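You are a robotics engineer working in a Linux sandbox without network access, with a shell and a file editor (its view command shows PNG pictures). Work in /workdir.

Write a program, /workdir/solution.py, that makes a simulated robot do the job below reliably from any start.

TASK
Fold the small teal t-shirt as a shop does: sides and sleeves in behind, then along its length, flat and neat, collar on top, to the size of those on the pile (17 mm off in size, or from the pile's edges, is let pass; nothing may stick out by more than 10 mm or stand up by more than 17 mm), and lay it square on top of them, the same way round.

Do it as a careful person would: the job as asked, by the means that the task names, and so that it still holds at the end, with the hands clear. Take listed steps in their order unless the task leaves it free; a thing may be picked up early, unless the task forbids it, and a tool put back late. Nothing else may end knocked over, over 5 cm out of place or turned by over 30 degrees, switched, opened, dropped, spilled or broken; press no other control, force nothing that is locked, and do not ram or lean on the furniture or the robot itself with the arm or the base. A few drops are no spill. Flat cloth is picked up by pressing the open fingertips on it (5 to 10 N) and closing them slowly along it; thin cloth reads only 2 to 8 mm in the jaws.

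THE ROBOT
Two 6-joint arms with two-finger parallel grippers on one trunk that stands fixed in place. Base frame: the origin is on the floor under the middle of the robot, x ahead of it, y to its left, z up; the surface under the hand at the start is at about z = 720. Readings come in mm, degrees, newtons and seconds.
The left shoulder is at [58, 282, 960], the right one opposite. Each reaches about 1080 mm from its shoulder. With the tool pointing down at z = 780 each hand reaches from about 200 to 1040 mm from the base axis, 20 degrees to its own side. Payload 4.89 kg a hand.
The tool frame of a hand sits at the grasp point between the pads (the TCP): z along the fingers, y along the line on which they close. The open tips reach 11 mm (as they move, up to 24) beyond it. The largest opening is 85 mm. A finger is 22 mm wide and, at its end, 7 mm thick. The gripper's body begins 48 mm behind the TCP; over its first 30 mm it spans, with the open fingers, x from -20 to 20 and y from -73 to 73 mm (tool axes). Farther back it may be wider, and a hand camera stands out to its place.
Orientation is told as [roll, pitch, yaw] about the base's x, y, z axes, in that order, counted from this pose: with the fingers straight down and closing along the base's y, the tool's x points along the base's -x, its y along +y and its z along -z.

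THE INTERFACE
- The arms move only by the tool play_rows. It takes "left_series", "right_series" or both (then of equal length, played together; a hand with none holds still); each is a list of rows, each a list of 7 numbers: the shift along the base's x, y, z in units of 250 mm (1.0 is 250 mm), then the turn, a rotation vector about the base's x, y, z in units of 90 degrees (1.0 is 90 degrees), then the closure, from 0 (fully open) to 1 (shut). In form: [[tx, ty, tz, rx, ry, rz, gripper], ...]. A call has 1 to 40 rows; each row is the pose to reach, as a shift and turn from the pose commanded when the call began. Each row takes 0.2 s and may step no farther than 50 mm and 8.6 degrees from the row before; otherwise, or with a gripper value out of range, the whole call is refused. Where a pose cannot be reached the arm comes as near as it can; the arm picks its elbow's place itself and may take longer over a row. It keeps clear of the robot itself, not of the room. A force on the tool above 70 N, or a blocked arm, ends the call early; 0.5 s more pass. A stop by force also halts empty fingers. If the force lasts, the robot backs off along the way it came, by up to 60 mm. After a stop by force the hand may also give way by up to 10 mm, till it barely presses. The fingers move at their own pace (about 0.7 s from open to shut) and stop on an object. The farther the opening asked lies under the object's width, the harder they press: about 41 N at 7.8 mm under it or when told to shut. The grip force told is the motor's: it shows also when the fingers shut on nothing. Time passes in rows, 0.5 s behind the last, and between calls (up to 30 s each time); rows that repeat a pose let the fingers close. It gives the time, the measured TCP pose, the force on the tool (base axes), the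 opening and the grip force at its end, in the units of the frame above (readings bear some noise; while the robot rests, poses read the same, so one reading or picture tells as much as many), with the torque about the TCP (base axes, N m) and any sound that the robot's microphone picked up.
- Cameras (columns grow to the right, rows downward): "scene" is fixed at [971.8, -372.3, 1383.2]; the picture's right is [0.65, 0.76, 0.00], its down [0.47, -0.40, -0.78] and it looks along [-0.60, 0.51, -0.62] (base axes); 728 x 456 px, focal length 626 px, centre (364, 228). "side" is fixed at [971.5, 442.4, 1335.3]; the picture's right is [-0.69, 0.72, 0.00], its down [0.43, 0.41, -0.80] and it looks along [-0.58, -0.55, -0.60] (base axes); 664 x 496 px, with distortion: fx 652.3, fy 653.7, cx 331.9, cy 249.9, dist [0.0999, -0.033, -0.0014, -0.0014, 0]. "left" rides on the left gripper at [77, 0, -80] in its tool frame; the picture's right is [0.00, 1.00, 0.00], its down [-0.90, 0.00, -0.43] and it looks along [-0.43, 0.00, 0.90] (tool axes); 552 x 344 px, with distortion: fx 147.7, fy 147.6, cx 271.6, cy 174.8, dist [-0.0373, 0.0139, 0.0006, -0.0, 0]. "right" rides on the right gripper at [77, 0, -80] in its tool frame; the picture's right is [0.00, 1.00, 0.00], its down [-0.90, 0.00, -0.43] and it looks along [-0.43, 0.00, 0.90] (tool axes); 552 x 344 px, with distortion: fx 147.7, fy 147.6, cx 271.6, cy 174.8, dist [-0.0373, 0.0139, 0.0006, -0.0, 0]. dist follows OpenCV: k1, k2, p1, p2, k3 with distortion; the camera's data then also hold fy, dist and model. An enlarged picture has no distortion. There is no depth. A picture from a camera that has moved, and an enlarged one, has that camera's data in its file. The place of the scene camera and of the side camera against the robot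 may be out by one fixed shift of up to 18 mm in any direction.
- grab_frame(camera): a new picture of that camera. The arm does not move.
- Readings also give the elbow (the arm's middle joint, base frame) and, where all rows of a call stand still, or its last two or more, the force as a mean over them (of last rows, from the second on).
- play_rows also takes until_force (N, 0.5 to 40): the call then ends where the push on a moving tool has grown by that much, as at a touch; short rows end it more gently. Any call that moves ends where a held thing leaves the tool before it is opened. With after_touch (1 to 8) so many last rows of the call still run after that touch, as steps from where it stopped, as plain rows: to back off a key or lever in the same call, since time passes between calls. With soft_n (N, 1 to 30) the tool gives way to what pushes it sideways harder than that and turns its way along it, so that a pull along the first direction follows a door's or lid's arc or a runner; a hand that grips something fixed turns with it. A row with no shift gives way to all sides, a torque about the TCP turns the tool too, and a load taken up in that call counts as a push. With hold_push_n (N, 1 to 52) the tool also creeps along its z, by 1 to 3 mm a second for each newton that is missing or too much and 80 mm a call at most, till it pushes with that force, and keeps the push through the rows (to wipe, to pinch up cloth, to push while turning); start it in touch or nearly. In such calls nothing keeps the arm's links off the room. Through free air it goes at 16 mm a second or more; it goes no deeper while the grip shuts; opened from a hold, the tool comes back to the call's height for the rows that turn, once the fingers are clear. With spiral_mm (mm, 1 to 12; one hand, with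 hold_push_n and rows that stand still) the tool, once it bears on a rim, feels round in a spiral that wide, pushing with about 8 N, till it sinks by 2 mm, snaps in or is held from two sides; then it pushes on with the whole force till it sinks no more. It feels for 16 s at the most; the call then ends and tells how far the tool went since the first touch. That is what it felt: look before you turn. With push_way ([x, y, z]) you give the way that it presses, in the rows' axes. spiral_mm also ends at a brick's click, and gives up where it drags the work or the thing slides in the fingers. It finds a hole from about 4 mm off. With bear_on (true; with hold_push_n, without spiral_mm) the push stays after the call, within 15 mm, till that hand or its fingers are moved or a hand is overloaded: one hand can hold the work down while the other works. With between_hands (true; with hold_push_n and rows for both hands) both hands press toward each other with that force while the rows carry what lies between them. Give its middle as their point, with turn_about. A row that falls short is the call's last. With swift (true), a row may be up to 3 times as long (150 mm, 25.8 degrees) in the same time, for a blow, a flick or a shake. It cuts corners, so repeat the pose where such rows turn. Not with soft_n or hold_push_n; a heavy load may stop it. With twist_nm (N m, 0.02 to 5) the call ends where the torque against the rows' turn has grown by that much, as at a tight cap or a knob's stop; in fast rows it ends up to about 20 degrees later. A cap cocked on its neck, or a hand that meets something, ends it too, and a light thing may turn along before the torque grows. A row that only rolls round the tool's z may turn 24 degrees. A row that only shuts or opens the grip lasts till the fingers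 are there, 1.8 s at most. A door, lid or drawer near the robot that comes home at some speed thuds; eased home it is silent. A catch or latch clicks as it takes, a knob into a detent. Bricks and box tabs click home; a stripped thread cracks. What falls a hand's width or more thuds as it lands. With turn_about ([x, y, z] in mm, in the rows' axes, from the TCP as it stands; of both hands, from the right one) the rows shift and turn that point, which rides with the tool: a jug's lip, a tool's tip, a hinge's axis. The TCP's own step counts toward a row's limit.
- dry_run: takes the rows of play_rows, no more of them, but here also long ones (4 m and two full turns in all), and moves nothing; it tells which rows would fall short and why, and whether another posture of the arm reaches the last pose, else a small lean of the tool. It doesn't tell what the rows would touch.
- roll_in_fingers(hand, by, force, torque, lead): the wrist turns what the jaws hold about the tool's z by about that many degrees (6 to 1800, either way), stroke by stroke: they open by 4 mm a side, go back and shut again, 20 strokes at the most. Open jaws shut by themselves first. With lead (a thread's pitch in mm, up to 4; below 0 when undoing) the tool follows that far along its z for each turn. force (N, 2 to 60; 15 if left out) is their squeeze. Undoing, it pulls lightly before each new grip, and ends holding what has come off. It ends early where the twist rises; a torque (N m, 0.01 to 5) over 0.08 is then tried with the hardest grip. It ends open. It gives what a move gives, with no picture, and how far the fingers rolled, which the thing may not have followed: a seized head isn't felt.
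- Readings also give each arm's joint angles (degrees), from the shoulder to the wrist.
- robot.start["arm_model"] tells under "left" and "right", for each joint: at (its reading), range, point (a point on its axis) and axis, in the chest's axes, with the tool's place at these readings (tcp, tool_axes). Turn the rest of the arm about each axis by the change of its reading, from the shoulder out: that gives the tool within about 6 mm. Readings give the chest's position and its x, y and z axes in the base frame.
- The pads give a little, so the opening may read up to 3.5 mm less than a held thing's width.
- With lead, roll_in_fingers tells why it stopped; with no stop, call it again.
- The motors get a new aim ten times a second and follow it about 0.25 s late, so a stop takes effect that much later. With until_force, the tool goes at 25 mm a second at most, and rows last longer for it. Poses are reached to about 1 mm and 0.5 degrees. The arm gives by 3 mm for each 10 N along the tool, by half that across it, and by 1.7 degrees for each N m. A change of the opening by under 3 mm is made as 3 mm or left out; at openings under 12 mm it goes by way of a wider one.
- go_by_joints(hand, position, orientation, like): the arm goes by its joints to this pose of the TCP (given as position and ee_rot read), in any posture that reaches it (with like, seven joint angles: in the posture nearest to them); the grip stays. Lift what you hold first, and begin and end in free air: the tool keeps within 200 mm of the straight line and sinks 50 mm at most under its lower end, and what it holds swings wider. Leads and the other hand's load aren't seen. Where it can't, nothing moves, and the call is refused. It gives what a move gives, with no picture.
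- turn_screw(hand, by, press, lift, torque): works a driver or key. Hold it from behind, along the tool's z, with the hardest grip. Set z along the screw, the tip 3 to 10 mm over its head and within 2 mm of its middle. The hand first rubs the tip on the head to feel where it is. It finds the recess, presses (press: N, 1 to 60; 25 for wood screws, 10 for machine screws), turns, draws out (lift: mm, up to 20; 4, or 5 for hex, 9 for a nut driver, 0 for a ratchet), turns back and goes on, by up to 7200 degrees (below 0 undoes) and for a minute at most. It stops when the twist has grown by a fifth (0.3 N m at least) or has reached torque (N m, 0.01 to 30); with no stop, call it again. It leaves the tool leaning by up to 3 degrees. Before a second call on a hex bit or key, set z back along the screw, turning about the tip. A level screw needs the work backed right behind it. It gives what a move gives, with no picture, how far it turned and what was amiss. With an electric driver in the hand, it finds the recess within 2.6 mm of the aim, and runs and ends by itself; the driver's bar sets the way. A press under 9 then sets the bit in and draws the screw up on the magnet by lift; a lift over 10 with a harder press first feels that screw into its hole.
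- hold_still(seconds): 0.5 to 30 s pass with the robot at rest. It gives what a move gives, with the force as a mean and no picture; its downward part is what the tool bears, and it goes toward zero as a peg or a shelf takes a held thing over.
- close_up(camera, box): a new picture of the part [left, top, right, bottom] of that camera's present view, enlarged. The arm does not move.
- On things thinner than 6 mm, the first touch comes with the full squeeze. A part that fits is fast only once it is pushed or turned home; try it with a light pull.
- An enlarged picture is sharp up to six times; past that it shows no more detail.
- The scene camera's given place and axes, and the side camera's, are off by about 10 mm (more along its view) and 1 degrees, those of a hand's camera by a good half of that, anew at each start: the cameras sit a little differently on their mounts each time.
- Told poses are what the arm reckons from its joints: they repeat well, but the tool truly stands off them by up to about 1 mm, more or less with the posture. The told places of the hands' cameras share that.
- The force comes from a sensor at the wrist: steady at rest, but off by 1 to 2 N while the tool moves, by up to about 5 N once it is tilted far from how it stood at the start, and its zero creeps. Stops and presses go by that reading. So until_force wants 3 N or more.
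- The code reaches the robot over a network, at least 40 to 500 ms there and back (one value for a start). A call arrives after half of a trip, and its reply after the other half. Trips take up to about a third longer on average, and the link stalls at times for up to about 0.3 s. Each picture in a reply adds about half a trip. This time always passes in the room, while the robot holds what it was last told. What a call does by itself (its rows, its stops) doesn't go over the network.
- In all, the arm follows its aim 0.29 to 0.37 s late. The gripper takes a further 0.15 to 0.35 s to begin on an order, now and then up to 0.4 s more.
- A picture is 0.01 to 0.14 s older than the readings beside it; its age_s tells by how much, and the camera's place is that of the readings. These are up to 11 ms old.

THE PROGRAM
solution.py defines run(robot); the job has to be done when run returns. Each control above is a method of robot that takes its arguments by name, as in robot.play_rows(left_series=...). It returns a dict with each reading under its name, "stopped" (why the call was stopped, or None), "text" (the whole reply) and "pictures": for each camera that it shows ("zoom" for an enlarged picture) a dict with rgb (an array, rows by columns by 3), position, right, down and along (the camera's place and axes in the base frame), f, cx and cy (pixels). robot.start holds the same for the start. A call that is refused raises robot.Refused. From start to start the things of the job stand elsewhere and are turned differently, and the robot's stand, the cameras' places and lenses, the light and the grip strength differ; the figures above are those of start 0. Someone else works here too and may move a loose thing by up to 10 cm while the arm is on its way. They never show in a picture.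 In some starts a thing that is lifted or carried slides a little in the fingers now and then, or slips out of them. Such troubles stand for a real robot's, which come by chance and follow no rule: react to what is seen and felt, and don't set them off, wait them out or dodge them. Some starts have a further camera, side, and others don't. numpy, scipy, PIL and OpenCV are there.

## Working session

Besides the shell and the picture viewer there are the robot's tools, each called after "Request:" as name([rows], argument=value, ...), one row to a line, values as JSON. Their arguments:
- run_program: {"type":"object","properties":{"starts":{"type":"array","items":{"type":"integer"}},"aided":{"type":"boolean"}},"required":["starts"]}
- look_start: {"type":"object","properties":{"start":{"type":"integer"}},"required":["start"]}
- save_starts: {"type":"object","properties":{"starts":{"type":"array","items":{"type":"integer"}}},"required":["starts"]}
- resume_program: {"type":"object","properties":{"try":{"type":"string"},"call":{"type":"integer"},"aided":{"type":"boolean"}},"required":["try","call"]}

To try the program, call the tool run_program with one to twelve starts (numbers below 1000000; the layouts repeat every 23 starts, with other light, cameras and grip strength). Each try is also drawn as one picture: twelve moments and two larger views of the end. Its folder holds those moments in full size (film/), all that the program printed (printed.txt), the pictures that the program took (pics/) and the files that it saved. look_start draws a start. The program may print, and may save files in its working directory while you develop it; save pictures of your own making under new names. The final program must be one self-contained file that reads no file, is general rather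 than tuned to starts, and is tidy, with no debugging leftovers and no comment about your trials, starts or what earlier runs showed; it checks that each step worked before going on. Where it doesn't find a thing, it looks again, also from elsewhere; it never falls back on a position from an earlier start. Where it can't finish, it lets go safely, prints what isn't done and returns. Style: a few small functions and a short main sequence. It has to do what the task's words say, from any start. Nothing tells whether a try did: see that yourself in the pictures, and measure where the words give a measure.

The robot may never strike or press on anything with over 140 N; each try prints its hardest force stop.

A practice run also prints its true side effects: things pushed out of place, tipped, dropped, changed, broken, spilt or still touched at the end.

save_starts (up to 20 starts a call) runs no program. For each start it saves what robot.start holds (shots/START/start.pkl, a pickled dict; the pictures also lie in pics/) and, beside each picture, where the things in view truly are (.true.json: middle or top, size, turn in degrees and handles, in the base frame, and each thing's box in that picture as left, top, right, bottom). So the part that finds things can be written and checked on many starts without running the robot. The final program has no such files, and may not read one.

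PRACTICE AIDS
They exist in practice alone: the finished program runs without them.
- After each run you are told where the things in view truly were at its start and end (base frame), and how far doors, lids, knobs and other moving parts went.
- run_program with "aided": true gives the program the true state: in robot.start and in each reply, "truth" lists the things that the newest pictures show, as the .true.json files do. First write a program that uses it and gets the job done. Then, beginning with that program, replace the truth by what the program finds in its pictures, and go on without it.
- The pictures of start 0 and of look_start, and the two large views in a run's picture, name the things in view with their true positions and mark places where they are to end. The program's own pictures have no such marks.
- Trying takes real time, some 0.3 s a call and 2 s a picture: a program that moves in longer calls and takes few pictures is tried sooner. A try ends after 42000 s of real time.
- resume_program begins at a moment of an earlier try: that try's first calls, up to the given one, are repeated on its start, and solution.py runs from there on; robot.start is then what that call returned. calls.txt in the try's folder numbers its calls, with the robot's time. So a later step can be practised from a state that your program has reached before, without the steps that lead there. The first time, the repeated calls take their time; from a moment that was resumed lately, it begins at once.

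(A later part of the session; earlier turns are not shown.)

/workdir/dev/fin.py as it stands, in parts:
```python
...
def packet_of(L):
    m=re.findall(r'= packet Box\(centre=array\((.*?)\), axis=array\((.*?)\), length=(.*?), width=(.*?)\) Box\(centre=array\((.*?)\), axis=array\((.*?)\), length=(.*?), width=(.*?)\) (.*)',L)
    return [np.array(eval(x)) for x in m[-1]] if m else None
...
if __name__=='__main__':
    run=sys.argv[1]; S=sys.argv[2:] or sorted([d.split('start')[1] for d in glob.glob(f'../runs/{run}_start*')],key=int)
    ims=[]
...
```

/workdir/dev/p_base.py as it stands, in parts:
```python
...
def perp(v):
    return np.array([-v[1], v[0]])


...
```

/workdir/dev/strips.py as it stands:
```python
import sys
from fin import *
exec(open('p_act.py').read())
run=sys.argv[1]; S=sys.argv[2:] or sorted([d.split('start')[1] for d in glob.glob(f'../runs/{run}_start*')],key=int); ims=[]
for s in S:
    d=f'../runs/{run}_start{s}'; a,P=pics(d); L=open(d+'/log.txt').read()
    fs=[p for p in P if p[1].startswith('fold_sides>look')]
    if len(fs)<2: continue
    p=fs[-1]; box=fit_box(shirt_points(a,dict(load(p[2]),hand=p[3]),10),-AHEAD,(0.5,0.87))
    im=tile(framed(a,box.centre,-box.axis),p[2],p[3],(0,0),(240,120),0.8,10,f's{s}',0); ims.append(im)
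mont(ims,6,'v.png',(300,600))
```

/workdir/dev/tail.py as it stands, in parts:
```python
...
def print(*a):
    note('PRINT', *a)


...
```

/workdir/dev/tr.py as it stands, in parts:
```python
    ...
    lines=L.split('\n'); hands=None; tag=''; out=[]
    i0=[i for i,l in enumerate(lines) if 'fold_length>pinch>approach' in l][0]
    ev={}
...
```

Request:
run_program(starts=[7,8,9,11,12,13,14,15,16,19,20,21], aided=true)

```text
start 7: the program ran to its end; ended at 286 s after 135 calls; force stops 0; side effects: none; picture: runs/019_start7/film.png
truly, at the start (base frame, mm): small teal t-shirt middle [811.0, 45.0, 746.0], its own corners (two of the hem, then the upper outer ends) [[828.0, 36.0, 721.0], [802.0, 98.0, 721.0], [785.0, 137.0, 725.0], [866.0, -37.0, 721.0]], the middle of its top edge [827.0, 159.0, 721.0], 24% lying open; folded t-shirt middle [842.0, -223.0, 772.0], turned -81.0 degrees; folded t-shirt middle [842.0, -218.0, 751.0], turned -80.0 degrees; folded t-shirt middle [849.0, -222.0, 730.0], turned -83.0 degrees; walnut peg middle [800.0, 424.0, 737.0], turned -90.0 degrees; raised panel middle [697.0, 475.0, 729.0], turned -90.0 degrees; raised panel middle [605.0, 475.0, 729.0], turned -90.0 degrees; walnut peg middle [800.0, 470.0, 737.0], turned -90.0 degrees; walnut peg middle [850.0, 424.0, 737.0], turned -90.0 degrees; walnut peg middle [800.0, 516.0, 737.0], turned -90.0 degrees; peg holder middle [825.0, 470.0, 729.0], turned -90.0 degrees; walnut peg middle [850.0, 470.0, 737.0], turned -90.0 degrees; walnut peg middle [850.0, 516.0, 737.0], turned -90.0 degrees
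truly, at the end (base frame, mm): small teal t-shirt middle [833.0, -232.0, 794.0], its own corners (two of the hem, then the upper outer ends) [[932.0, -171.0, 787.0], [938.0, -326.0, 773.0], [896.0, -254.0, 793.0], [875.0, -279.0, 803.0]], the middle of its top edge [941.0, -204.0, 784.0], 29% lying open; folded t-shirt middle [842.0, -223.0, 772.0], turned -81.0 degrees; folded t-shirt middle [842.0, -218.0, 751.0], turned -80.0 degrees; walnut peg middle [800.0, 516.0, 737.0], turned -90.0 degrees; walnut peg middle [800.0, 470.0, 737.0], turned -90.0 degrees; walnut peg middle [850.0, 516.0, 737.0], turned -90.0 degrees; walnut peg middle [850.0, 470.0, 737.0], turned -90.0 degrees; walnut peg middle [800.0, 424.0, 737.0], turned -90.0 degrees; folded t-shirt middle [849.0, -222.0, 730.0], turned -83.0 degrees; peg holder middle [825.0, 470.0, 729.0], turned -90.0 degrees; walnut peg middle [850.0, 424.0, 737.0], turned -90.0 degrees; raised panel middle [697.0, 475.0, 729.0], turned -90.0 degrees; raised panel middle [605.0, 475.0, 729.0], turned -90.0 degrees

start 8: the program ran to its end; ended at 306 s after 139 calls; force stops 0; side effects: none; picture: runs/019_start8/film.png
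truly, at the start (base frame, mm): small teal t-shirt middle [676.0, 181.0, 746.0], its own corners (two of the hem, then the upper outer ends) [[693.0, 174.0, 721.0], [661.0, 232.0, 721.0], [640.0, 269.0, 725.0], [740.0, 105.0, 721.0]], the middle of its top edge [679.0, 296.0, 721.0], 24% lying open; folded t-shirt middle [686.0, -173.0, 772.0], turned -84.0 degrees; walnut peg middle [650.0, 524.0, 737.0], turned -90.0 degrees; folded t-shirt middle [687.0, -168.0, 751.0], turned -83.0 degrees; walnut peg middle [700.0, 524.0, 737.0], turned -90.0 degrees; raised panel middle [547.0, 575.0, 729.0], turned -90.0 degrees; folded t-shirt middle [694.0, -175.0, 730.0], turned -86.0 degrees; walnut peg middle [650.0, 570.0, 737.0], turned -90.0 degrees; raised panel middle [455.0, 575.0, 729.0], turned -90.0 degrees; peg holder middle [675.0, 570.0, 729.0], turned -90.0 degrees; walnut peg middle [700.0, 570.0, 737.0], turned -90.0 degrees; walnut peg middle [650.0, 616.0, 737.0], turned -90.0 degrees; walnut peg middle [700.0, 616.0, 737.0], turned -90.0 degrees
truly, at the end (base frame, mm): small teal t-shirt middle [665.0, -185.0, 797.0], its own corners (two of the hem, then the upper outer ends) [[735.0, -158.0, 789.0], [728.0, -282.0, 748.0], [742.0, -239.0, 783.0], [703.0, -126.0, 800.0]], the middle of its top edge [783.0, -168.0, 784.0], 28% lying open; folded t-shirt middle [686.0, -173.0, 772.0], turned -84.0 degrees; folded t-shirt middle [687.0, -168.0, 751.0], turned -83.0 degrees; walnut peg middle [700.0, 570.0, 737.0], turned -90.0 degrees; walnut peg middle [650.0, 524.0, 737.0], turned -90.0 degrees; folded t-shirt middle [694.0, -175.0, 730.0], turned -86.0 degrees; peg holder middle [675.0, 570.0, 729.0], turned -90.0 degrees; walnut peg middle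 [700.0, 524.0, 737.0], turned -90.0 degrees

start 9: the program ran to its end; ended at 299 s after 135 calls; force stops 0; side effects: none; picture: runs/019_start9/film.png
truly, at the start (base frame, mm): small teal t-shirt middle [805.0, 252.0, 746.0], its own corners (two of the hem, then the upper outer ends) [[819.0, 239.0, 721.0], [811.0, 306.0, 721.0], [805.0, 347.0, 725.0], [836.0, 158.0, 721.0]], the middle of its top edge [851.0, 358.0, 721.0], 24% lying open; raised panel middle [605.0, 625.0, 729.0], turned -90.0 degrees; folded t-shirt middle [824.0, -130.0, 772.0], turned -79.0 degrees; raised panel middle [697.0, 625.0, 729.0], turned -90.0 degrees; folded t-shirt middle [824.0, -125.0, 751.0], turned -78.0 degrees; walnut peg middle [800.0, 574.0, 737.0], turned -90.0 degrees; folded t-shirt middle [831.0, -130.0, 730.0], turned -81.0 degrees; walnut peg middle [800.0, 620.0, 737.0], turned -90.0 degrees
truly, at the end (base frame, mm): small teal t-shirt middle [802.0, -151.0, 796.0], its own corners (two of the hem, then the upper outer ends) [[892.0, -89.0, 792.0], [891.0, -213.0, 743.0], [861.0, -200.0, 787.0], [821.0, -177.0, 795.0]], the middle of its top edge [918.0, -115.0, 784.0], 29% lying open; folded t-shirt middle [824.0, -130.0, 772.0], turned -79.0 degrees; folded t-shirt middle [824.0, -125.0, 751.0], turned -78.0 degrees; walnut peg middle [800.0, 620.0, 737.0], turned -90.0 degrees; walnut peg middle [850.0, 666.0, 737.0], turned -90.0 degrees; walnut peg middle [850.0, 620.0, 737.0], turned -90.0 degrees; walnut peg middle [800.0, 574.0, 737.0], turned -90.0 degrees; folded t-shirt middle [831.0, -130.0, 730.0], turned -81.0 degrees; peg holder middle [825.0, 620.0, 729.0], turned -90.0 degrees; walnut peg middle [850.0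, 574.0, 737.0], turned -90.0 degrees; raised panel middle [697.0, 625.0, 729.0], turned -90.0 degrees; raised panel middle [605.0, 625.0, 729.0], turned -90.0 degrees

start 11: the program ran to its end; ended at 308 s after 151 calls; force stops 0; side effects: none; picture: runs/019_start11/film.png
truly, at the start (base frame, mm): small teal t-shirt middle [598.0, -149.0, 746.0], its own corners (two of the hem, then the upper outer ends) [[612.0, -162.0, 721.0], [604.0, -95.0, 721.0], [599.0, -54.0, 725.0], [628.0, -243.0, 721.0]], the middle of its top edge [645.0, -43.0, 721.0], 24% lying open; folded t-shirt middle [663.0, -503.0, 772.0], turned -95.0 degrees; folded t-shirt middle [662.0, -506.0, 751.0], turned -94.0 degrees; walnut peg middle [600.0, 224.0, 737.0], turned -90.0 degrees; folded t-shirt middle [667.0, -514.0, 730.0], turned -97.0 degrees; walnut peg middle [650.0, 224.0, 737.0], turned -90.0 degrees; walnut peg middle [600.0, 270.0, 737.0], turned -90.0 degrees; walnut peg middle [650.0, 270.0, 737.0], turned -90.0 degrees; raised panel middle [497.0, 275.0, 729.0], turned -90.0 degrees; peg holder middle [625.0, 270.0, 729.0], turned -90.0 degrees; walnut peg middle [600.0, 316.0, 737.0], turned -90.0 degrees; walnut peg middle [650.0, 316.0, 737.0], turned -90.0 degrees; raised panel middle [405.0, 275.0, 729.0], turned -90.0 degrees
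truly, at the end (base frame, mm): small teal t-shirt middle [593.0, -503.0, 795.0], its own corners (two of the hem, then the upper outer ends) [[650.0, -468.0, 786.0], [629.0, -548.0, 786.0], [632.0, -545.0, 786.0], [644.0, -547.0, 795.0]], the middle of its top edge [749.0, -516.0, 781.0], 31% lying open; folded t-shirt middle [635.0, -501.0, 772.0], turned -95.0 degrees; folded t-shirt middle [633.0, -504.0, 751.0], turned -94.0 degrees; walnut peg middle [600.0, 316.0, 737.0], turned -90.0 degrees; walnut peg middle [600.0, 270.0, 737.0], turned -90.0 degrees; walnut peg middle [650.0, 316.0, 737.0], turned -90.0 degrees; walnut peg middle [650.0, 270.0, 737.0], turned -90.0 degrees; walnut peg middle [600.0, 224.0, 737.0], turned -90.0 degrees; folded t-shirt middle [639.0, -512.0, 730.0], turned -96.0 degrees; peg holder middle [625.0, 270.0, 729.0], turned -90.0 degrees; walnut peg middle [650.0, 224.0, 737.0], turned -90.0 degrees; raised panel middle [497.0, 275.0, 729.0], turned -90.0 degrees; raised panel middle [405.0, 275.0, 729.0], turned -90.0 degrees

start 12: the program ran to its end; ended at 275 s after 134 calls; force stops 0; side effects: none; picture: runs/019_start12/film.png
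truly, at the start (base frame, mm): small teal t-shirt middle [760.0, 11.0, 746.0], its own corners (two of the hem, then the upper outer ends) [[779.0, 11.0, 721.0], [726.0, 52.0, 721.0], [692.0, 77.0, 725.0], [848.0, -33.0, 721.0]], the middle of its top edge [717.0, 118.0, 721.0], 24% lying open; folded t-shirt middle [752.0, -337.0, 772.0], turned -76.0 degrees; folded t-shirt middle [752.0, -334.0, 751.0], turned -75.0 degrees; folded t-shirt middle [760.0, -336.0, 730.0], turned -78.0 degrees; raised panel middle [555.0, 425.0, 729.0], turned -90.0 degrees; raised panel middle [647.0, 425.0, 729.0], turned -90.0 degrees; walnut peg middle [750.0, 374.0, 737.0], turned -90.0 degrees
truly, at the end (base frame, mm): small teal t-shirt middle [738.0, -344.0, 795.0], its own corners (two of the hem, then the upper outer ends) [[827.0, -270.0, 787.0], [820.0, -390.0, 796.0], [808.0, -362.0, 793.0], [776.0, -380.0, 810.0]], the middle of its top edge [849.0, -301.0, 784.0], 29% lying open; folded t-shirt middle [752.0, -337.0, 772.0], turned -76.0 degrees; folded t-shirt middle [752.0, -334.0, 751.0], turned -75.0 degrees; walnut peg middle [750.0, 466.0, 737.0], turned -90.0 degrees; walnut peg middle [750.0, 420.0, 737.0], turned -90.0 degrees; walnut peg middle [800.0, 466.0, 737.0], turned -90.0 degrees; walnut peg middle [800.0, 420.0, 737.0], turned -90.0 degrees; walnut peg middle [750.0, 374.0, 737.0], turned -90.0 degrees; folded t-shirt middle [760.0, -336.0, 730.0], turned -78.0 degrees; peg holder middle [775.0, 420.0, 729.0], turned -90.0 degrees; walnut peg middle [800.0, 374.0, 737.0], turned -90.0 degrees; raised panel middle [647.0, 425.0, 729.0], turned -90.0 degrees; raised panel middle [555.0, 425.0, 729.0], turned -90.0 degrees

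start 13: the program ran to its end; ended at 290 s after 135 calls; force stops 0; side effects: none; picture: runs/019_start13/film.png
truly, at the start (base frame, mm): small teal t-shirt middle [784.0, 91.0, 746.0], its own corners (two of the hem, then the upper outer ends) [[801.0, 82.0, 721.0], [775.0, 144.0, 721.0], [758.0, 182.0, 725.0], [840.0, 9.0, 721.0]], the middle of its top edge [799.0, 205.0, 721.0], 24% lying open; raised panel middle [655.0, 525.0, 729.0], turned -90.0 degrees; raised panel middle [747.0, 525.0, 729.0], turned -90.0 degrees; walnut peg middle [850.0, 474.0, 737.0], turned -90.0 degrees; walnut peg middle [850.0, 520.0, 737.0], turned -90.0 degrees; walnut peg middle [900.0, 474.0, 737.0], turned -90.0 degrees; peg holder middle [875.0, 520.0, 729.0], turned -90.0 degrees; walnut peg middle [850.0, 566.0, 737.0], turned -90.0 degrees; walnut peg middle [900.0, 520.0, 737.0], turned -90.0 degrees; folded t-shirt middle [807.0, -228.0, 772.0], turned -59.0 degrees; folded t-shirt middle [805.0, -233.0, 751.0], turned -58.0 degrees; folded t-shirt middle [814.0, -235.0, 730.0], turned -61.0 degrees
truly, at the end (base frame, mm): small teal t-shirt middle [792.0, -244.0, 795.0], its own corners (two of the hem, then the upper outer ends) [[847.0, -135.0, 788.0], [904.0, -295.0, 776.0], [847.0, -242.0, 787.0], [849.0, -263.0, 800.0]], the middle of its top edge [892.0, -173.0, 784.0], 31% lying open; folded t-shirt middle [807.0, -228.0, 772.0], turned -59.0 degrees; folded t-shirt middle [805.0, -233.0, 751.0], turned -58.0 degrees; walnut peg middle [850.0, 520.0, 737.0], turned -90.0 degrees; walnut peg middle [900.0, 566.0, 737.0], turned -90.0 degrees; folded t-shirt middle [814.0, -235.0, 730.0], turned -61.0 degrees; walnut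 peg middle [900.0, 520.0, 737.0], turned -90.0 degrees; walnut peg middle [850.0, 474.0, 737.0], turned -90.0 degrees; peg holder middle [875.0, 520.0, 729.0], turned -90.0 degrees; walnut peg middle [900.0, 474.0, 737.0], turned -90.0 degrees; raised panel middle [747.0, 525.0, 729.0], turned -90.0 degrees

start 14: the program ran to its end; ended at 273 s after 135 calls; force stops 0; side effects: none; picture: runs/019_start14/film.png
truly, at the start (base frame, mm): small teal t-shirt middle [685.0, 25.0, 746.0], its own corners (two of the hem, then the upper outer ends) [[704.0, 21.0, 721.0], [662.0, 73.0, 721.0], [636.0, 106.0, 725.0], [761.0, -39.0, 721.0]], the middle of its top edge [670.0, 139.0, 721.0], 24% lying open; folded t-shirt middle [573.0, -240.0, 772.0], turned -80.0 degrees; folded t-shirt middle [574.0, -235.0, 751.0], turned -79.0 degrees; folded t-shirt middle [581.0, -240.0, 730.0], turned -82.0 degrees; walnut peg middle [650.0, 474.0, 737.0], turned -90.0 degrees; raised panel middle [547.0, 525.0, 729.0], turned -90.0 degrees; raised panel middle [455.0, 525.0, 729.0], turned -90.0 degrees; walnut peg middle [700.0, 474.0, 737.0], turned -90.0 degrees; walnut peg middle [650.0, 520.0, 737.0], turned -90.0 degrees; peg holder middle [675.0, 520.0, 729.0], turned -90.0 degrees; walnut peg middle [700.0, 520.0, 737.0], turned -90.0 degrees; walnut peg middle [650.0, 566.0, 737.0], turned -90.0 degrees; walnut peg middle [700.0, 566.0, 737.0], turned -90.0 degrees
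truly, at the end (base frame, mm): small teal t-shirt middle [561.0, -249.0, 795.0], its own corners (two of the hem, then the upper outer ends) [[655.0, -191.0, 786.0], [658.0, -303.0, 787.0], [632.0, -276.0, 791.0], [584.0, -268.0, 807.0]], the middle of its top edge [668.0, -215.0, 784.0], 29% lying open; folded t-shirt middle [573.0, -240.0, 772.0], turned -80.0 degrees; folded t-shirt middle [574.0, -235.0, 751.0], turned -79.0 degrees; walnut peg middle [650.0, 566.0, 737.0], turned -90.0 degrees; walnut peg middle [650.0, 520.0, 737.0], turned -90.0 degrees; walnut peg middle [700.0, 566.0, 737.0], turned -90.0 degrees; walnut peg middle [650.0, 474.0, 737.0], turned -90.0 degrees; walnut peg middle [700.0, 520.0, 737.0], turned -90.0 degrees; folded t-shirt middle [581.0, -240.0, 730.0], turned -82.0 degrees; walnut peg middle [700.0, 474.0, 737.0], turned -90.0 degrees; peg holder middle [675.0, 520.0, 729.0], turned -90.0 degrees; raised panel middle [547.0, 525.0, 729.0], turned -90.0 degrees; raised panel middle [455.0, 525.0, 729.0], turned -90.0 degrees

start 15: the program ran to its end; ended at 310 s after 134 calls; force stops 0; side effects: none; picture: runs/019_start15/film.png
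truly, at the start (base frame, mm): small teal t-shirt middle [719.0, 147.0, 746.0], its own corners (two of the hem, then the upper outer ends) [[738.0, 148.0, 721.0], [683.0, 187.0, 721.0], [649.0, 211.0, 725.0], [810.0, 107.0, 721.0]], the middle of its top edge [672.0, 252.0, 721.0], 24% lying open; folded t-shirt middle [707.0, -79.0, 772.0], turned -57.0 degrees; folded t-shirt middle [704.0, -84.0, 751.0], turned -56.0 degrees; folded t-shirt middle [713.0, -86.0, 730.0], turned -59.0 degrees; raised panel middle [505.0, 625.0, 729.0], turned -90.0 degrees; walnut peg middle [700.0, 574.0, 737.0], turned -90.0 degrees; raised panel middle [597.0, 625.0, 729.0], turned -90.0 degrees; walnut peg middle [750.0, 574.0, 737.0], turned -90.0 degrees; walnut peg middle [700.0, 620.0, 737.0], turned -90.0 degrees; peg holder middle [725.0, 620.0, 729.0], turned -90.0 degrees; walnut peg middle [750.0, 620.0, 737.0], turned -90.0 degrees; walnut peg middle [700.0, 666.0, 737.0], turned -90.0 degrees
truly, at the end (base frame, mm): small teal t-shirt middle [694.0, -104.0, 794.0], its own corners (two of the hem, then the upper outer ends) [[763.0, -12.0, 787.0], [823.0, -141.0, 754.0], [789.0, -154.0, 780.0], [728.0, -117.0, 793.0]], the middle of its top edge [784.0, -31.0, 784.0], 29% lying open; folded t-shirt middle [707.0, -80.0, 772.0], turned -58.0 degrees; folded t-shirt middle [705.0, -84.0, 751.0], turned -56.0 degrees; walnut peg middle [700.0, 666.0, 737.0], turned -90.0 degrees; walnut peg middle [700.0, 620.0, 737.0], turned -90.0 degrees; walnut peg middle [750.0, 666.0, 737.0], turned -90.0 degrees; folded t-shirt middle [713.0, -86.0, 730.0], turned -59.0 degrees; walnut peg middle [750.0, 620.0, 737.0], turned -90.0 degrees; walnut peg middle [700.0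, 574.0, 737.0], turned -90.0 degrees; peg holder middle [725.0, 620.0, 729.0], turned -90.0 degrees; walnut peg middle [750.0, 574.0, 737.0], turned -90.0 degrees; raised panel middle [597.0, 625.0, 729.0], turned -90.0 degrees; raised panel middle [505.0, 625.0, 729.0], turned -90.0 degrees

start 16: the program ran to its end; ended at 267 s after 135 calls; force stops 0; side effects: none; picture: runs/019_start16/film.png
truly, at the start (base frame, mm): small teal t-shirt middle [655.0, 136.0, 746.0], its own corners (two of the hem, then the upper outer ends) [[672.0, 128.0, 721.0], [645.0, 189.0, 721.0], [627.0, 227.0, 725.0], [713.0, 55.0, 721.0]], the middle of its top edge [668.0, 251.0, 721.0], 24% lying open; walnut peg middle [700.0, 474.0, 737.0], turned -90.0 degrees; walnut peg middle [700.0, 520.0, 737.0], turned -90.0 degrees; walnut peg middle [750.0, 474.0, 737.0], turned -90.0 degrees; raised panel middle [597.0, 525.0, 729.0], turned -90.0 degrees; walnut peg middle [750.0, 520.0, 737.0], turned -90.0 degrees; peg holder middle [725.0, 520.0, 729.0], turned -90.0 degrees; walnut peg middle [700.0, 566.0, 737.0], turned -90.0 degrees; raised panel middle [505.0, 525.0, 729.0], turned -90.0 degrees; walnut peg middle [750.0, 566.0, 737.0], turned -90.0 degrees; folded t-shirt middle [690.0, -203.0, 772.0], turned -70.0 degrees; folded t-shirt middle [689.0, -206.0, 751.0], turned -69.0 degrees; folded t-shirt middle [697.0, -207.0, 730.0], turned -72.0 degrees
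truly, at the end (base frame, mm): small teal t-shirt middle [679.0, -218.0, 795.0], its own corners (two of the hem, then the upper outer ends) [[761.0, -143.0, 788.0], [775.0, -236.0, 792.0], [752.0, -222.0, 789.0], [723.0, -253.0, 803.0]], the middle of its top edge [780.0, -169.0, 784.0], 28% lying open; folded t-shirt middle [690.0, -203.0, 772.0], turned -70.0 degrees; folded t-shirt middle [689.0, -206.0, 751.0], turned -69.0 degrees; walnut peg middle [700.0, 566.0, 737.0], turned -90.0 degrees; walnut peg middle [700.0, 520.0, 737.0], turned -90.0 degrees; walnut peg middle [750.0, 566.0, 737.0], turned -90.0 degrees; folded t-shirt middle [697.0, -207.0, 730.0], turned -72.0 degrees; walnut peg middle [750.0, 520.0, 737.0], turned -90.0 degrees; walnut peg middle [700.0, 474.0, 737.0], turned -90.0 degrees; peg holder middle [725.0, 520.0, 729.0], turned -90.0 degrees; walnut peg middle [750.0, 474.0, 737.0], turned -90.0 degrees; raised panel middle [597.0, 525.0, 729.0], turned -90.0 degrees; raised panel middle [505.0, 525.0, 729.0], turned -90.0 degrees

start 19: the program ran to its end; ended at 305 s after 155 calls; force stops 0; side effects: none; picture: runs/019_start19/film.png
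truly, at the start (base frame, mm): small teal t-shirt middle [643.0, -96.0, 746.0], its own corners (two of the hem, then the upper outer ends) [[660.0, -102.0, 721.0], [625.0, -45.0, 721.0], [603.0, -10.0, 725.0], [710.0, -168.0, 721.0]], the middle of its top edge [640.0, 19.0, 721.0], 24% lying open; folded t-shirt middle [757.0, -414.0, 772.0], turned -93.0 degrees; folded t-shirt middle [756.0, -416.0, 751.0], turned -92.0 degrees; walnut peg middle [700.0, 324.0, 737.0], turned -90.0 degrees; walnut peg middle [750.0, 324.0, 737.0], turned -90.0 degrees; walnut peg middle [700.0, 370.0, 737.0], turned -90.0 degrees; folded t-shirt middle [762.0, -424.0, 730.0], turned -95.0 degrees; walnut peg middle [750.0, 370.0, 737.0], turned -90.0 degrees; peg holder middle [725.0, 370.0, 729.0], turned -90.0 degrees; walnut peg middle [700.0, 416.0, 737.0], turned -90.0 degrees; raised panel middle [597.0, 375.0, 729.0], turned -90.0 degrees; walnut peg middle [750.0, 416.0, 737.0], turned -90.0 degrees; raised panel middle [505.0, 375.0, 729.0], turned -90.0 degrees
truly, at the end (base frame, mm): small teal t-shirt middle [692.0, -414.0, 797.0], its own corners (two of the hem, then the upper outer ends) [[772.0, -381.0, 788.0], [736.0, -477.0, 788.0], [727.0, -464.0, 793.0], [729.0, -446.0, 802.0]], the middle of its top edge [829.0, -403.0, 784.0], 29% lying open; folded t-shirt middle [732.0, -412.0, 772.0], turned -94.0 degrees; folded t-shirt middle [730.0, -415.0, 751.0], turned -93.0 degrees; walnut peg middle [700.0, 324.0, 737.0], turned -90.0 degrees; walnut peg middle [750.0, 370.0, 737.0], turned -90.0 degrees; walnut peg middle [750.0, 324.0, 737.0], turned -90.0 degrees; folded t-shirt middle [736.0, -423.0, 730.0], turned -95.0 degrees; peg holder middle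 [725.0, 370.0, 729.0], turned -90.0 degrees; raised panel middle [505.0, 375.0, 729.0], turned -90.0 degrees

start 20: the program ran to its end; ended at 336 s after 134 calls; force stops 0; side effects: none; picture: runs/019_start20/film.png
truly, at the start (base frame, mm): small teal t-shirt middle [731.0, 65.0, 746.0], its own corners (two of the hem, then the upper outer ends) [[750.0, 61.0, 721.0], [708.0, 113.0, 721.0], [682.0, 146.0, 725.0], [807.0, 1.0, 721.0]], the middle of its top edge [715.0, 179.0, 721.0], 24% lying open; folded t-shirt middle [767.0, -172.0, 772.0], turned -102.0 degrees; folded t-shirt middle [764.0, -179.0, 751.0], turned -101.0 degrees; folded t-shirt middle [769.0, -184.0, 730.0], turned -103.0 degrees
truly, at the end (base frame, mm): small teal t-shirt middle [753.0, -166.0, 797.0], its own corners (two of the hem, then the upper outer ends) [[819.0, -127.0, 788.0], [778.0, -218.0, 786.0], [772.0, -223.0, 791.0], [788.0, -165.0, 789.0]], the middle of its top edge [884.0, -179.0, 784.0], 31% lying open; folded t-shirt middle [767.0, -172.0, 772.0], turned -102.0 degrees; folded t-shirt middle [764.0, -179.0, 751.0], turned -101.0 degrees; walnut peg middle [800.0, 520.0, 737.0], turned -90.0 degrees; walnut peg middle [850.0, 566.0, 737.0], turned -90.0 degrees; folded t-shirt middle [769.0, -184.0, 730.0], turned -103.0 degrees; walnut peg middle [850.0, 520.0, 737.0], turned -90.0 degrees; walnut peg middle [800.0, 474.0, 737.0], turned -90.0 degrees; peg holder middle [825.0, 520.0, 729.0], turned -90.0 degrees; walnut peg middle [850.0, 474.0, 737.0], turned -90.0 degrees; raised panel middle [697.0, 525.0, 729.0], turned -90.0 degrees; raised panel middle [605.0, 525.0, 729.0], turned -90.0 degrees

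start 21: the program ran to its end; ended at 292 s after 135 calls; force stops 0; side effects: none; picture: runs/019_start21/film.png
truly, at the start (base frame, mm): small teal t-shirt middle [659.0, -21.0, 746.0], its own corners (two of the hem, then the upper outer ends) [[675.0, -33.0, 721.0], [658.0, 32.0, 721.0], [647.0, 73.0, 725.0], [702.0, -111.0, 721.0]], the middle of its top edge [692.0, 89.0, 721.0], 24% lying open; folded t-shirt middle [650.0, -293.0, 772.0], turned -90.0 degrees; folded t-shirt middle [651.0, -292.0, 751.0], turned -88.0 degrees; folded t-shirt middle [655.0, -299.0, 730.0], turned -91.0 degrees; walnut peg middle [650.0, 374.0, 737.0], turned -90.0 degrees; walnut peg middle [700.0, 374.0, 737.0], turned -90.0 degrees; raised panel middle [547.0, 425.0, 729.0], turned -90.0 degrees; walnut peg middle [650.0, 420.0, 737.0], turned -90.0 degrees; raised panel middle [455.0, 425.0, 729.0], turned -90.0 degrees; peg holder middle [675.0, 420.0, 729.0], turned -90.0 degrees; walnut peg middle [700.0, 420.0, 737.0], turned -90.0 degrees; walnut peg middle [650.0, 466.0, 737.0], turned -90.0 degrees; walnut peg middle [700.0, 466.0, 737.0], turned -90.0 degrees
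truly, at the end (base frame, mm): small teal t-shirt middle [636.0, -295.0, 796.0], its own corners (two of the hem, then the upper outer ends) [[707.0, -226.0, 798.0], [724.0, -322.0, 799.0], [703.0, -364.0, 793.0], [670.0, -353.0, 803.0]], the middle of its top edge [760.0, -297.0, 784.0], 29% lying open; folded t-shirt middle [650.0, -293.0, 772.0], turned -90.0 degrees; folded t-shirt middle [651.0, -292.0, 751.0], turned -89.0 degrees; walnut peg middle [650.0, 466.0, 737.0], turned -90.0 degrees; walnut peg middle [650.0, 420.0, 737.0], turned -90.0 degrees; walnut peg middle [700.0, 466.0, 737.0], turned -90.0 degrees; folded t-shirt middle [655.0, -299.0, 730.0], turned -91.0 degrees; walnut peg middle [700.0, 420.0, 737.0], turned -90.0 degrees; walnut peg middle [650.0, 374.0, 737.0], turned -90.0 degrees; peg holder middle [675.0, 420.0, 729.0], turned -90.0 degrees; raised panel middle [547.0, 425.0, 729.0], turned -90.0 degrees; walnut peg middle [700.0, 374.0, 737.0], turned -90.0 degrees; raised panel middle [455.0, 425.0, 729.0], turned -90.0 degrees
```

```bash
cd /workdir/dev; for s in 7 8 9 11 12 13 14 15 16 19 20 21; do L=../runs/019_start$s/log.txt; echo "s$s $(grep KEY $L | sed 's/.*{/{/') $(grep PRINT $L) $(grep Trace $L) top $(grep '^      T' $L | tail -1 | sed 's/.*top//') $(grep -o '^[0-9]* \[[0-9]*s' $L | tail -1)"; done; python3 strips.py 019; cp v.png v2.png; python3 fin.py 019
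```

```text
s7 {'straight': 0} PRINT Not done: the shirt lies on the pile, but is off the pile's size or edges  top  815.0 135 [5669s
s8 {'arc': 100} PRINT Not done: the shirt lies on the pile, but is off the pile's size or edges  top  821.0 139 [5963s
s9 {} PRINT Not done: the shirt lies on the pile, but is off the pile's size or edges  top  826.0 135 [5709s
s11 {} PRINT Not done: the shirt lies on the pile, but is off the pile's size or edges  top  824.0 151 [5734s
s12 {'straight': 0, 'arc': 100}   top  819.0 134 [5369s
s13 {'straight': 0} PRINT Not done: the shirt lies on the pile, but is off the pile's size or edges  top  816.0 135 [5669s
s14 {}   top  818.0 135 [5393s
s15 {} PRINT Not done: the shirt lies on the pile, but is off the pile's size or edges  top  817.0 134 [5902s
s16 {'arc': 65, 'straight': 47}   top  815.0 135 [5259s
s19 {} PRINT Not done: the shirt lies on the pile, but is off the pile's size or edges  top  820.0 155 [5722s
s20 {'straight': 0, 'bow': 0.7}   top  822.0 134 [5951s
s21 {'arc': 65} PRINT Not done: the shirt lies on the pile, but is off the pile's size or edges  top  823.0 135 [5332s
```

View /workdir/dev/v.png

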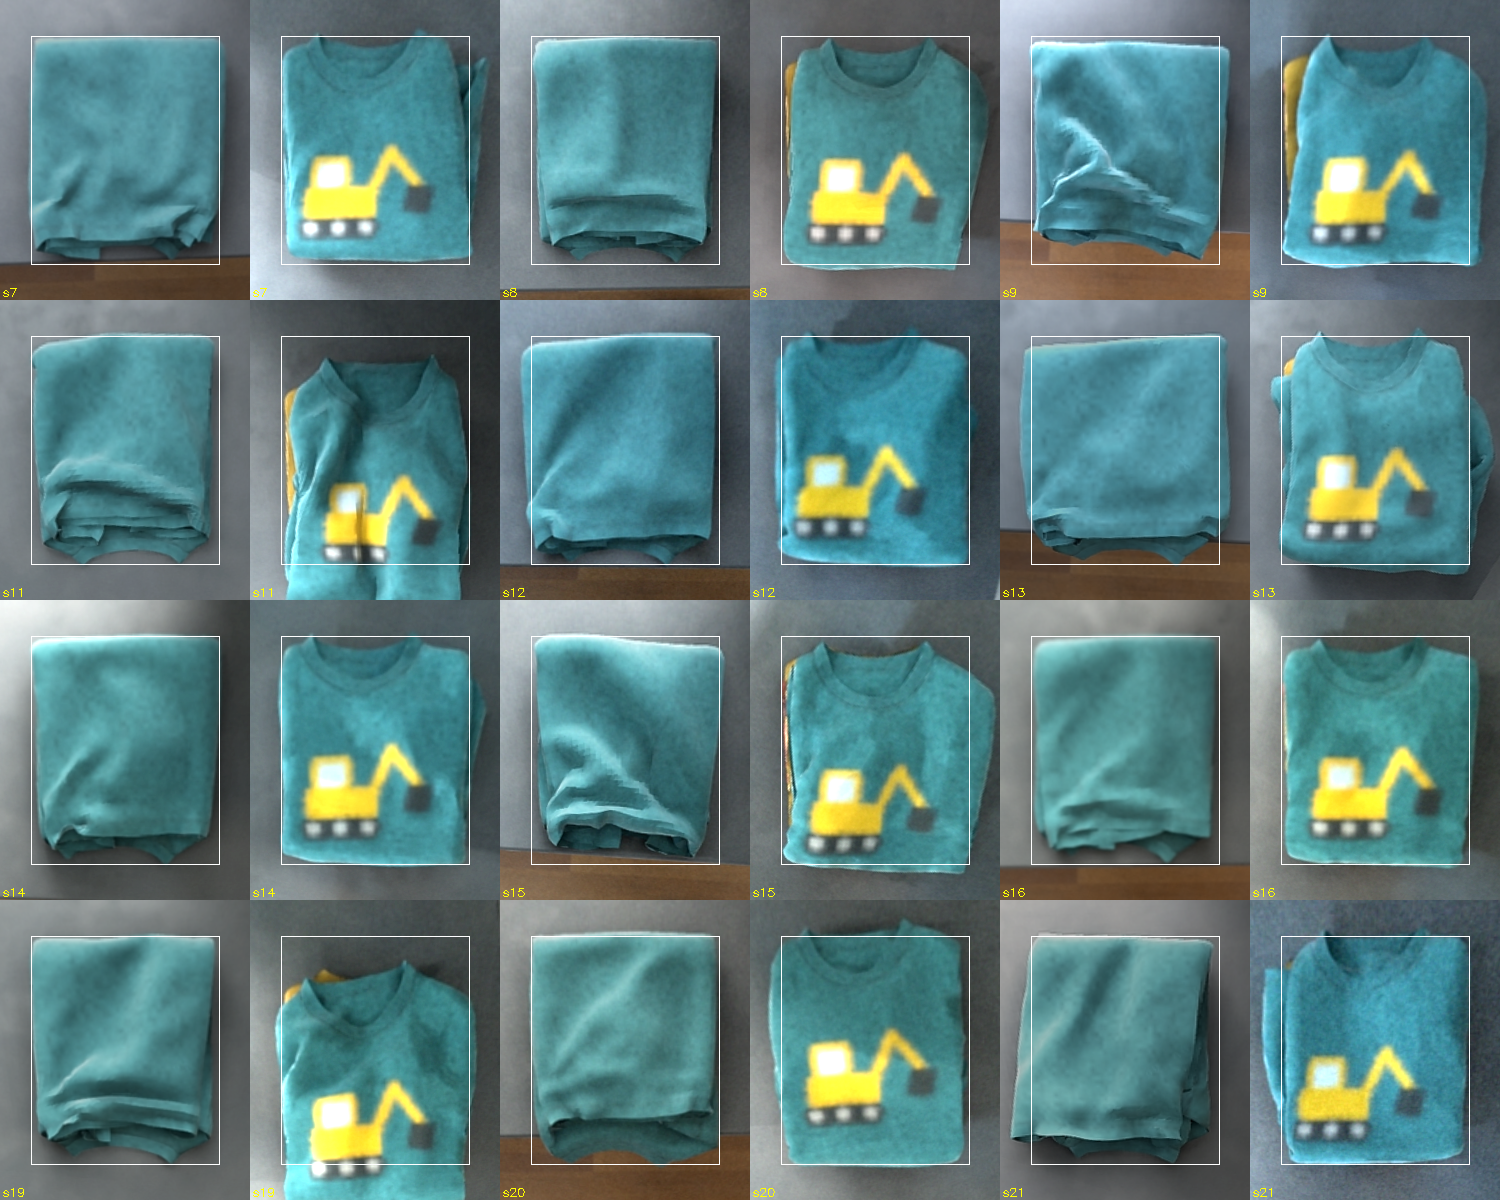

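View /workdir/dev/v2.png

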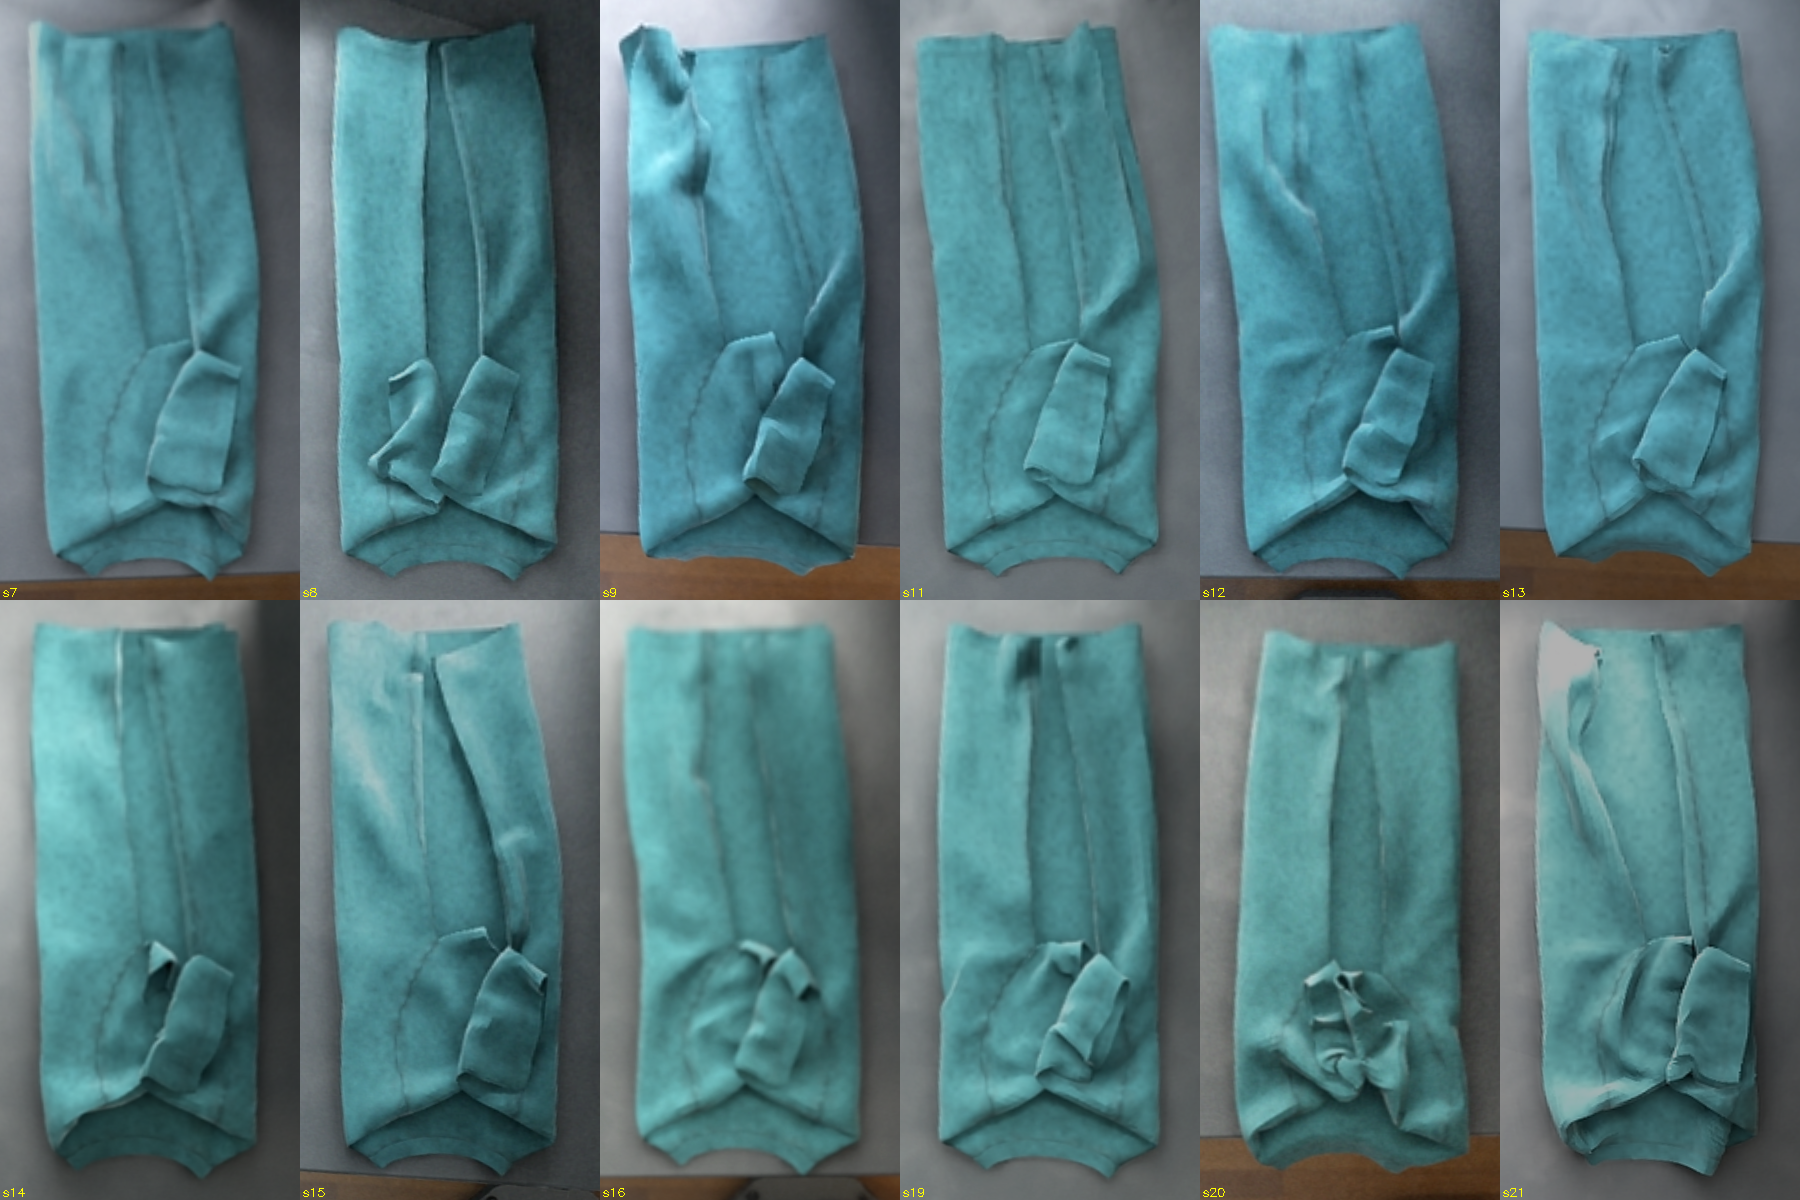

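```bash
cd /workdir/dev; cat > ct.py <<'P'
import sys
from fin import *
for run in sys.argv[1:]:
  for s in sorted([d.split('start')[1] for d in glob.glob(f'../runs/{run}_start*')],key=int):
    L=open(f'../runs/{run}_start{s}/log.txt').read(); m=packet_of(L)
    if not m: continue
    c,ax,ln,w,pc,pax,pl,pw,h=m
    def T(before):
        i=L.index(before) if before else len(L); l=re.findall(r'^      T (\[\[.*?\]\]) neck (\[.*?\]) open \S+ top (\S+)',L[:i],re.M)[-1]; return np.array(eval(l[0])+[eval(l[1])],float),float(l[2])
    def F(P,c,ax,sg=1,z=0): return ' '.join('(%4d%4d%3d)'%(sg*(p[:2]-c)@ax,(p[:2]-c)@perp(ax),p[2]-z) for p in P[:4])
    a=T('fold_length>pinch>approach'); b=T('= packet'); e=T('')
    print(f'{run} s{s:3}','strip',F(a[0],c,ax,-1),int(a[1]-720),'\n         packet',F(b[0],c,ax,-1),int(b[1]-720),'\n          final',F(e[0],pc,pax,1,62),int(e[1]-782))
P
python3 ct.py 019 018
```

```text
019 s7   strip (-316  24 15) (-316  -9 18) (  38 -42 26) (   2 -60 18) 32 
         packet ( 106  33  2) (  90 -73  5) (  41 -42 19) (   4 -61 17) 44 
          final ( 102  36  5) (  82-117 -9) (  53 -39 11) (  28 -60 21) 33
019 s8   strip (-313  16 16) (-312   1 17) (  43 -12 19) (  31  51 15) 31 
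         packet (  88   8  4) (  92 -18  4) (  44 -12 15) (  29  50 12) 40 
          final (  53  10  7) (  32-112-34) (  51 -71  1) (  25  45 18) 39
019 s9   strip (-310  67 25) (-305 -11 17) (  38 -26 16) (  -2 -57 13) 38 
         packet (  92  36  9) (  97 -39  2) (  41 -26 11) (  -1 -57 11) 43 
          final (  80  27 10) (  54 -93-39) (  27 -74  5) (  -6 -44 13) 44
019 s11  strip (-314  45 16) (-308   7 12) (  39 -19 30) (  16 -46 17) 33 
         packet (  97  27  8) (  81 -12  3) (  39 -23 20) (  14 -49 15) 47 
          final ( -11  35  4) ( -26 -45  4) ( -24 -42  4) ( -11 -43 13) 42
019 s12  strip (-315  45 14) (-309  -3 17) (  39 -24 27) (   3 -51 12) 35 
         packet (  96  28  6) (  81 -37  7) (  42 -24 17) (   2 -52 11) 39 
          final (  93  46  5) (  56 -68 14) (  52 -37 11) (  16 -46 28) 37
019 s13  strip (-304  25 13) (-299 -10 16) (  42 -17 26) (   6 -57 16) 32 
         packet (  95  49 10) (  78 -68 14) (  39 -18 23) (   1 -57 14) 42 
          final (  88  59  6) (  50-106 -6) (  31 -31  5) (  22 -50 18) 34
019 s14  strip (-321  23 17) (-312  -1 18) (  44 -23 22) (   0 -32 10) 36 
         packet (  99  13  4) (  78 -21  7) (  46 -22 12) (   0 -32 10) 37 
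          final (  93  35  4) (  76 -75  5) (  55 -44  9) (   9 -27 25) 36
019 s15  strip (-330  26 14) (-313   7 16) (  31 -47 15) (  -9 -64 13) 36 
         packet (  99  10  2) (  98 -24 11) (  34 -48  9) (  -5 -65 12) 45 
          final (  86  26  5) (  65-113-28) (  29-106 -2) (   0 -41 11) 35
019 s16  strip (-321  36 14) (-312   2 17) (  39 -18 22) (   6 -44 16) 40 
         packet (  98  18  4) (  83 -17  4) (  40 -18 13) (   7 -45 15) 40 
          final (  90  32  6) (  70 -58 10) (  54 -37  7) (  15 -56 21) 33
019 s19  strip (-312  14 19) (-312 -11 16) (  30 -22 29) (  10 -42 12) 38 
         packet (  92  21  5) (  68 -28  6) (  30 -26 21) (   8 -44 11) 42 
          final (  15  35  6) ( -15 -62  6) ( -25 -50 11) ( -23 -32 20) 38
019 s20  strip (-298   3 13) (-299 -13 16) (   0 -40 21) (  21  11 25) 40 
         packet (  66  20  7) (  67 -32 24) (   2 -41 16) (  21   8 24) 38 
          final (  46  55  6) (  23 -42  4) (  18 -48  9) (  23  11  7) 40
019 s21  strip (-299  35 12) (-315  -8 17) (  40 -53 25) (   5 -50 16) 42 
         packet (  70  56 22) (  82  -5  3) (  42 -53 18) (   6 -50 15) 39 
          final (  64  66 16) (  78 -30 17) (  57 -71 11) (  24 -60 21) 41
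018 s7   strip (-311  43 16) (-303  -1 15) (  45 -39 23) (   9 -46 17) 43 
         packet (  93  44  5) (  82 -35  6) (  44 -36 18) (   9 -45 15) 41 
          final ( 102  93  4) (  80 -61 12) (  54 -35 10) (  30 -36 18) 35
018 s8   strip (-315  30 15) (-306  -6 18) (  41 -39 27) (  11 -27 16) 47 
         packet (  98  56 12) (  88 -55  6) (  43 -36 19) (  12 -27 14) 42 
          final (  89  39  8) (   6-107-52) (  35 -77  4) (   4 -15  8) 35
018 s11  strip (-327  25 11) (-305 -28 18) (  49   0 22) (  35  28 13) 34 
         packet ( 102  52  6) (  86 -29  7) (  50   0 15) (  36  27 13) 40 
          final (  55  57  9) (  34 -32  7) (  12   1  6) (  21  20 12) 51
018 s12  strip (-321  37 16) (-302  -5 16) (  52 -30 29) (  29  37 28) 35 
         packet (  87  40  6) (  67 -31 10) (  51 -30 19) (  31  34 23) 41 
          final (  69  54  6) (  56 -82  8) (  58 -65  1) (  30  35 10) 31
018 s14  strip (-302  11  9) (-320 -15 19) (  41   1 26) (  17 -25 12) 34 
         packet (  85  32  6) (  89 -37  6) (  43   3 18) (  18 -25 12) 41 
          final (  76  44  5) (  85 -93  4) (  59 -21  4) (  31 -29 20) 38
018 s15  strip (-298  40  6) (-299 -12 21) (  55 -54 24) (  15 -36 18) 42 
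         packet (  67  24 23) (  74 -53 10) (  55 -51 16) (  15 -35 18) 48 
          final (  37  24  3) (   0 -95-46) (  35 -94 -8) (  27 -29 11) 42
018 s16  strip (-313   9  7) (-309 -15 11) (  52 -67 23) (  16 -20 25) 32 
         packet (  85  14  5) (  91 -51 10) (  54 -65 11) (  17 -20 23) 41 
          final (  79  31  4) (  77 -73  7) (  53 -80 19) (  28 -14  5) 36
018 s17  strip (-313  33 15) (-313 -22 16) (  47 -18 20) (  41   4 14) 35 
         packet (  91  42  7) (  84 -28  5) (  47 -18 16) (  41   4 13) 36 
          final (  81  42  6) (  72 -48  6) (  45 -28  8) (  48   8 16) 33
018 s19  strip (-294  48  6) (-312 -13 13) (  52 -21 25) (  43   3 14) 35 
         packet (  69  42 23) (  88 -39  7) (  51 -21 19) (  43   2 14) 41 
          final (  51  51  3) (  29 -57  2) (  38 -39  1) (  18  15  5) 47
018 s20  strip (-312  25 16) (-300  -9 18) (  40  -3 19) (   9 -21 17) 44 
         packet (  81  23 13) (  74 -68 14) (  40  -6 14) (  10 -22 16) 44 
          final (  71  54  6) (  69 -70  9) (  44 -12 18) (  27 -22 27) 40
018 s21  strip (-316  50 15) (-313 -12 14) (  40 -52 19) (   8 -63  6) 33 
         packet (  95  60  8) (  78 -25  6) (  42 -48 16) (   9 -63  6) 51 
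          final (  84  89  3) (  54 -63 14) (  38 -65 15) (  36 -47 27) 35
018 s22  strip (-318  20 15) (-312  -7 11) (  45 -20 18) (   2 -35 11) 33 
         packet (  97  28  5) (  87 -15  3) (  47 -19 11) (   3 -36 10) 36 
          final (  94  49  7) (  89 -50 13) (  63 -30 11) (  13 -35 23) 35
```

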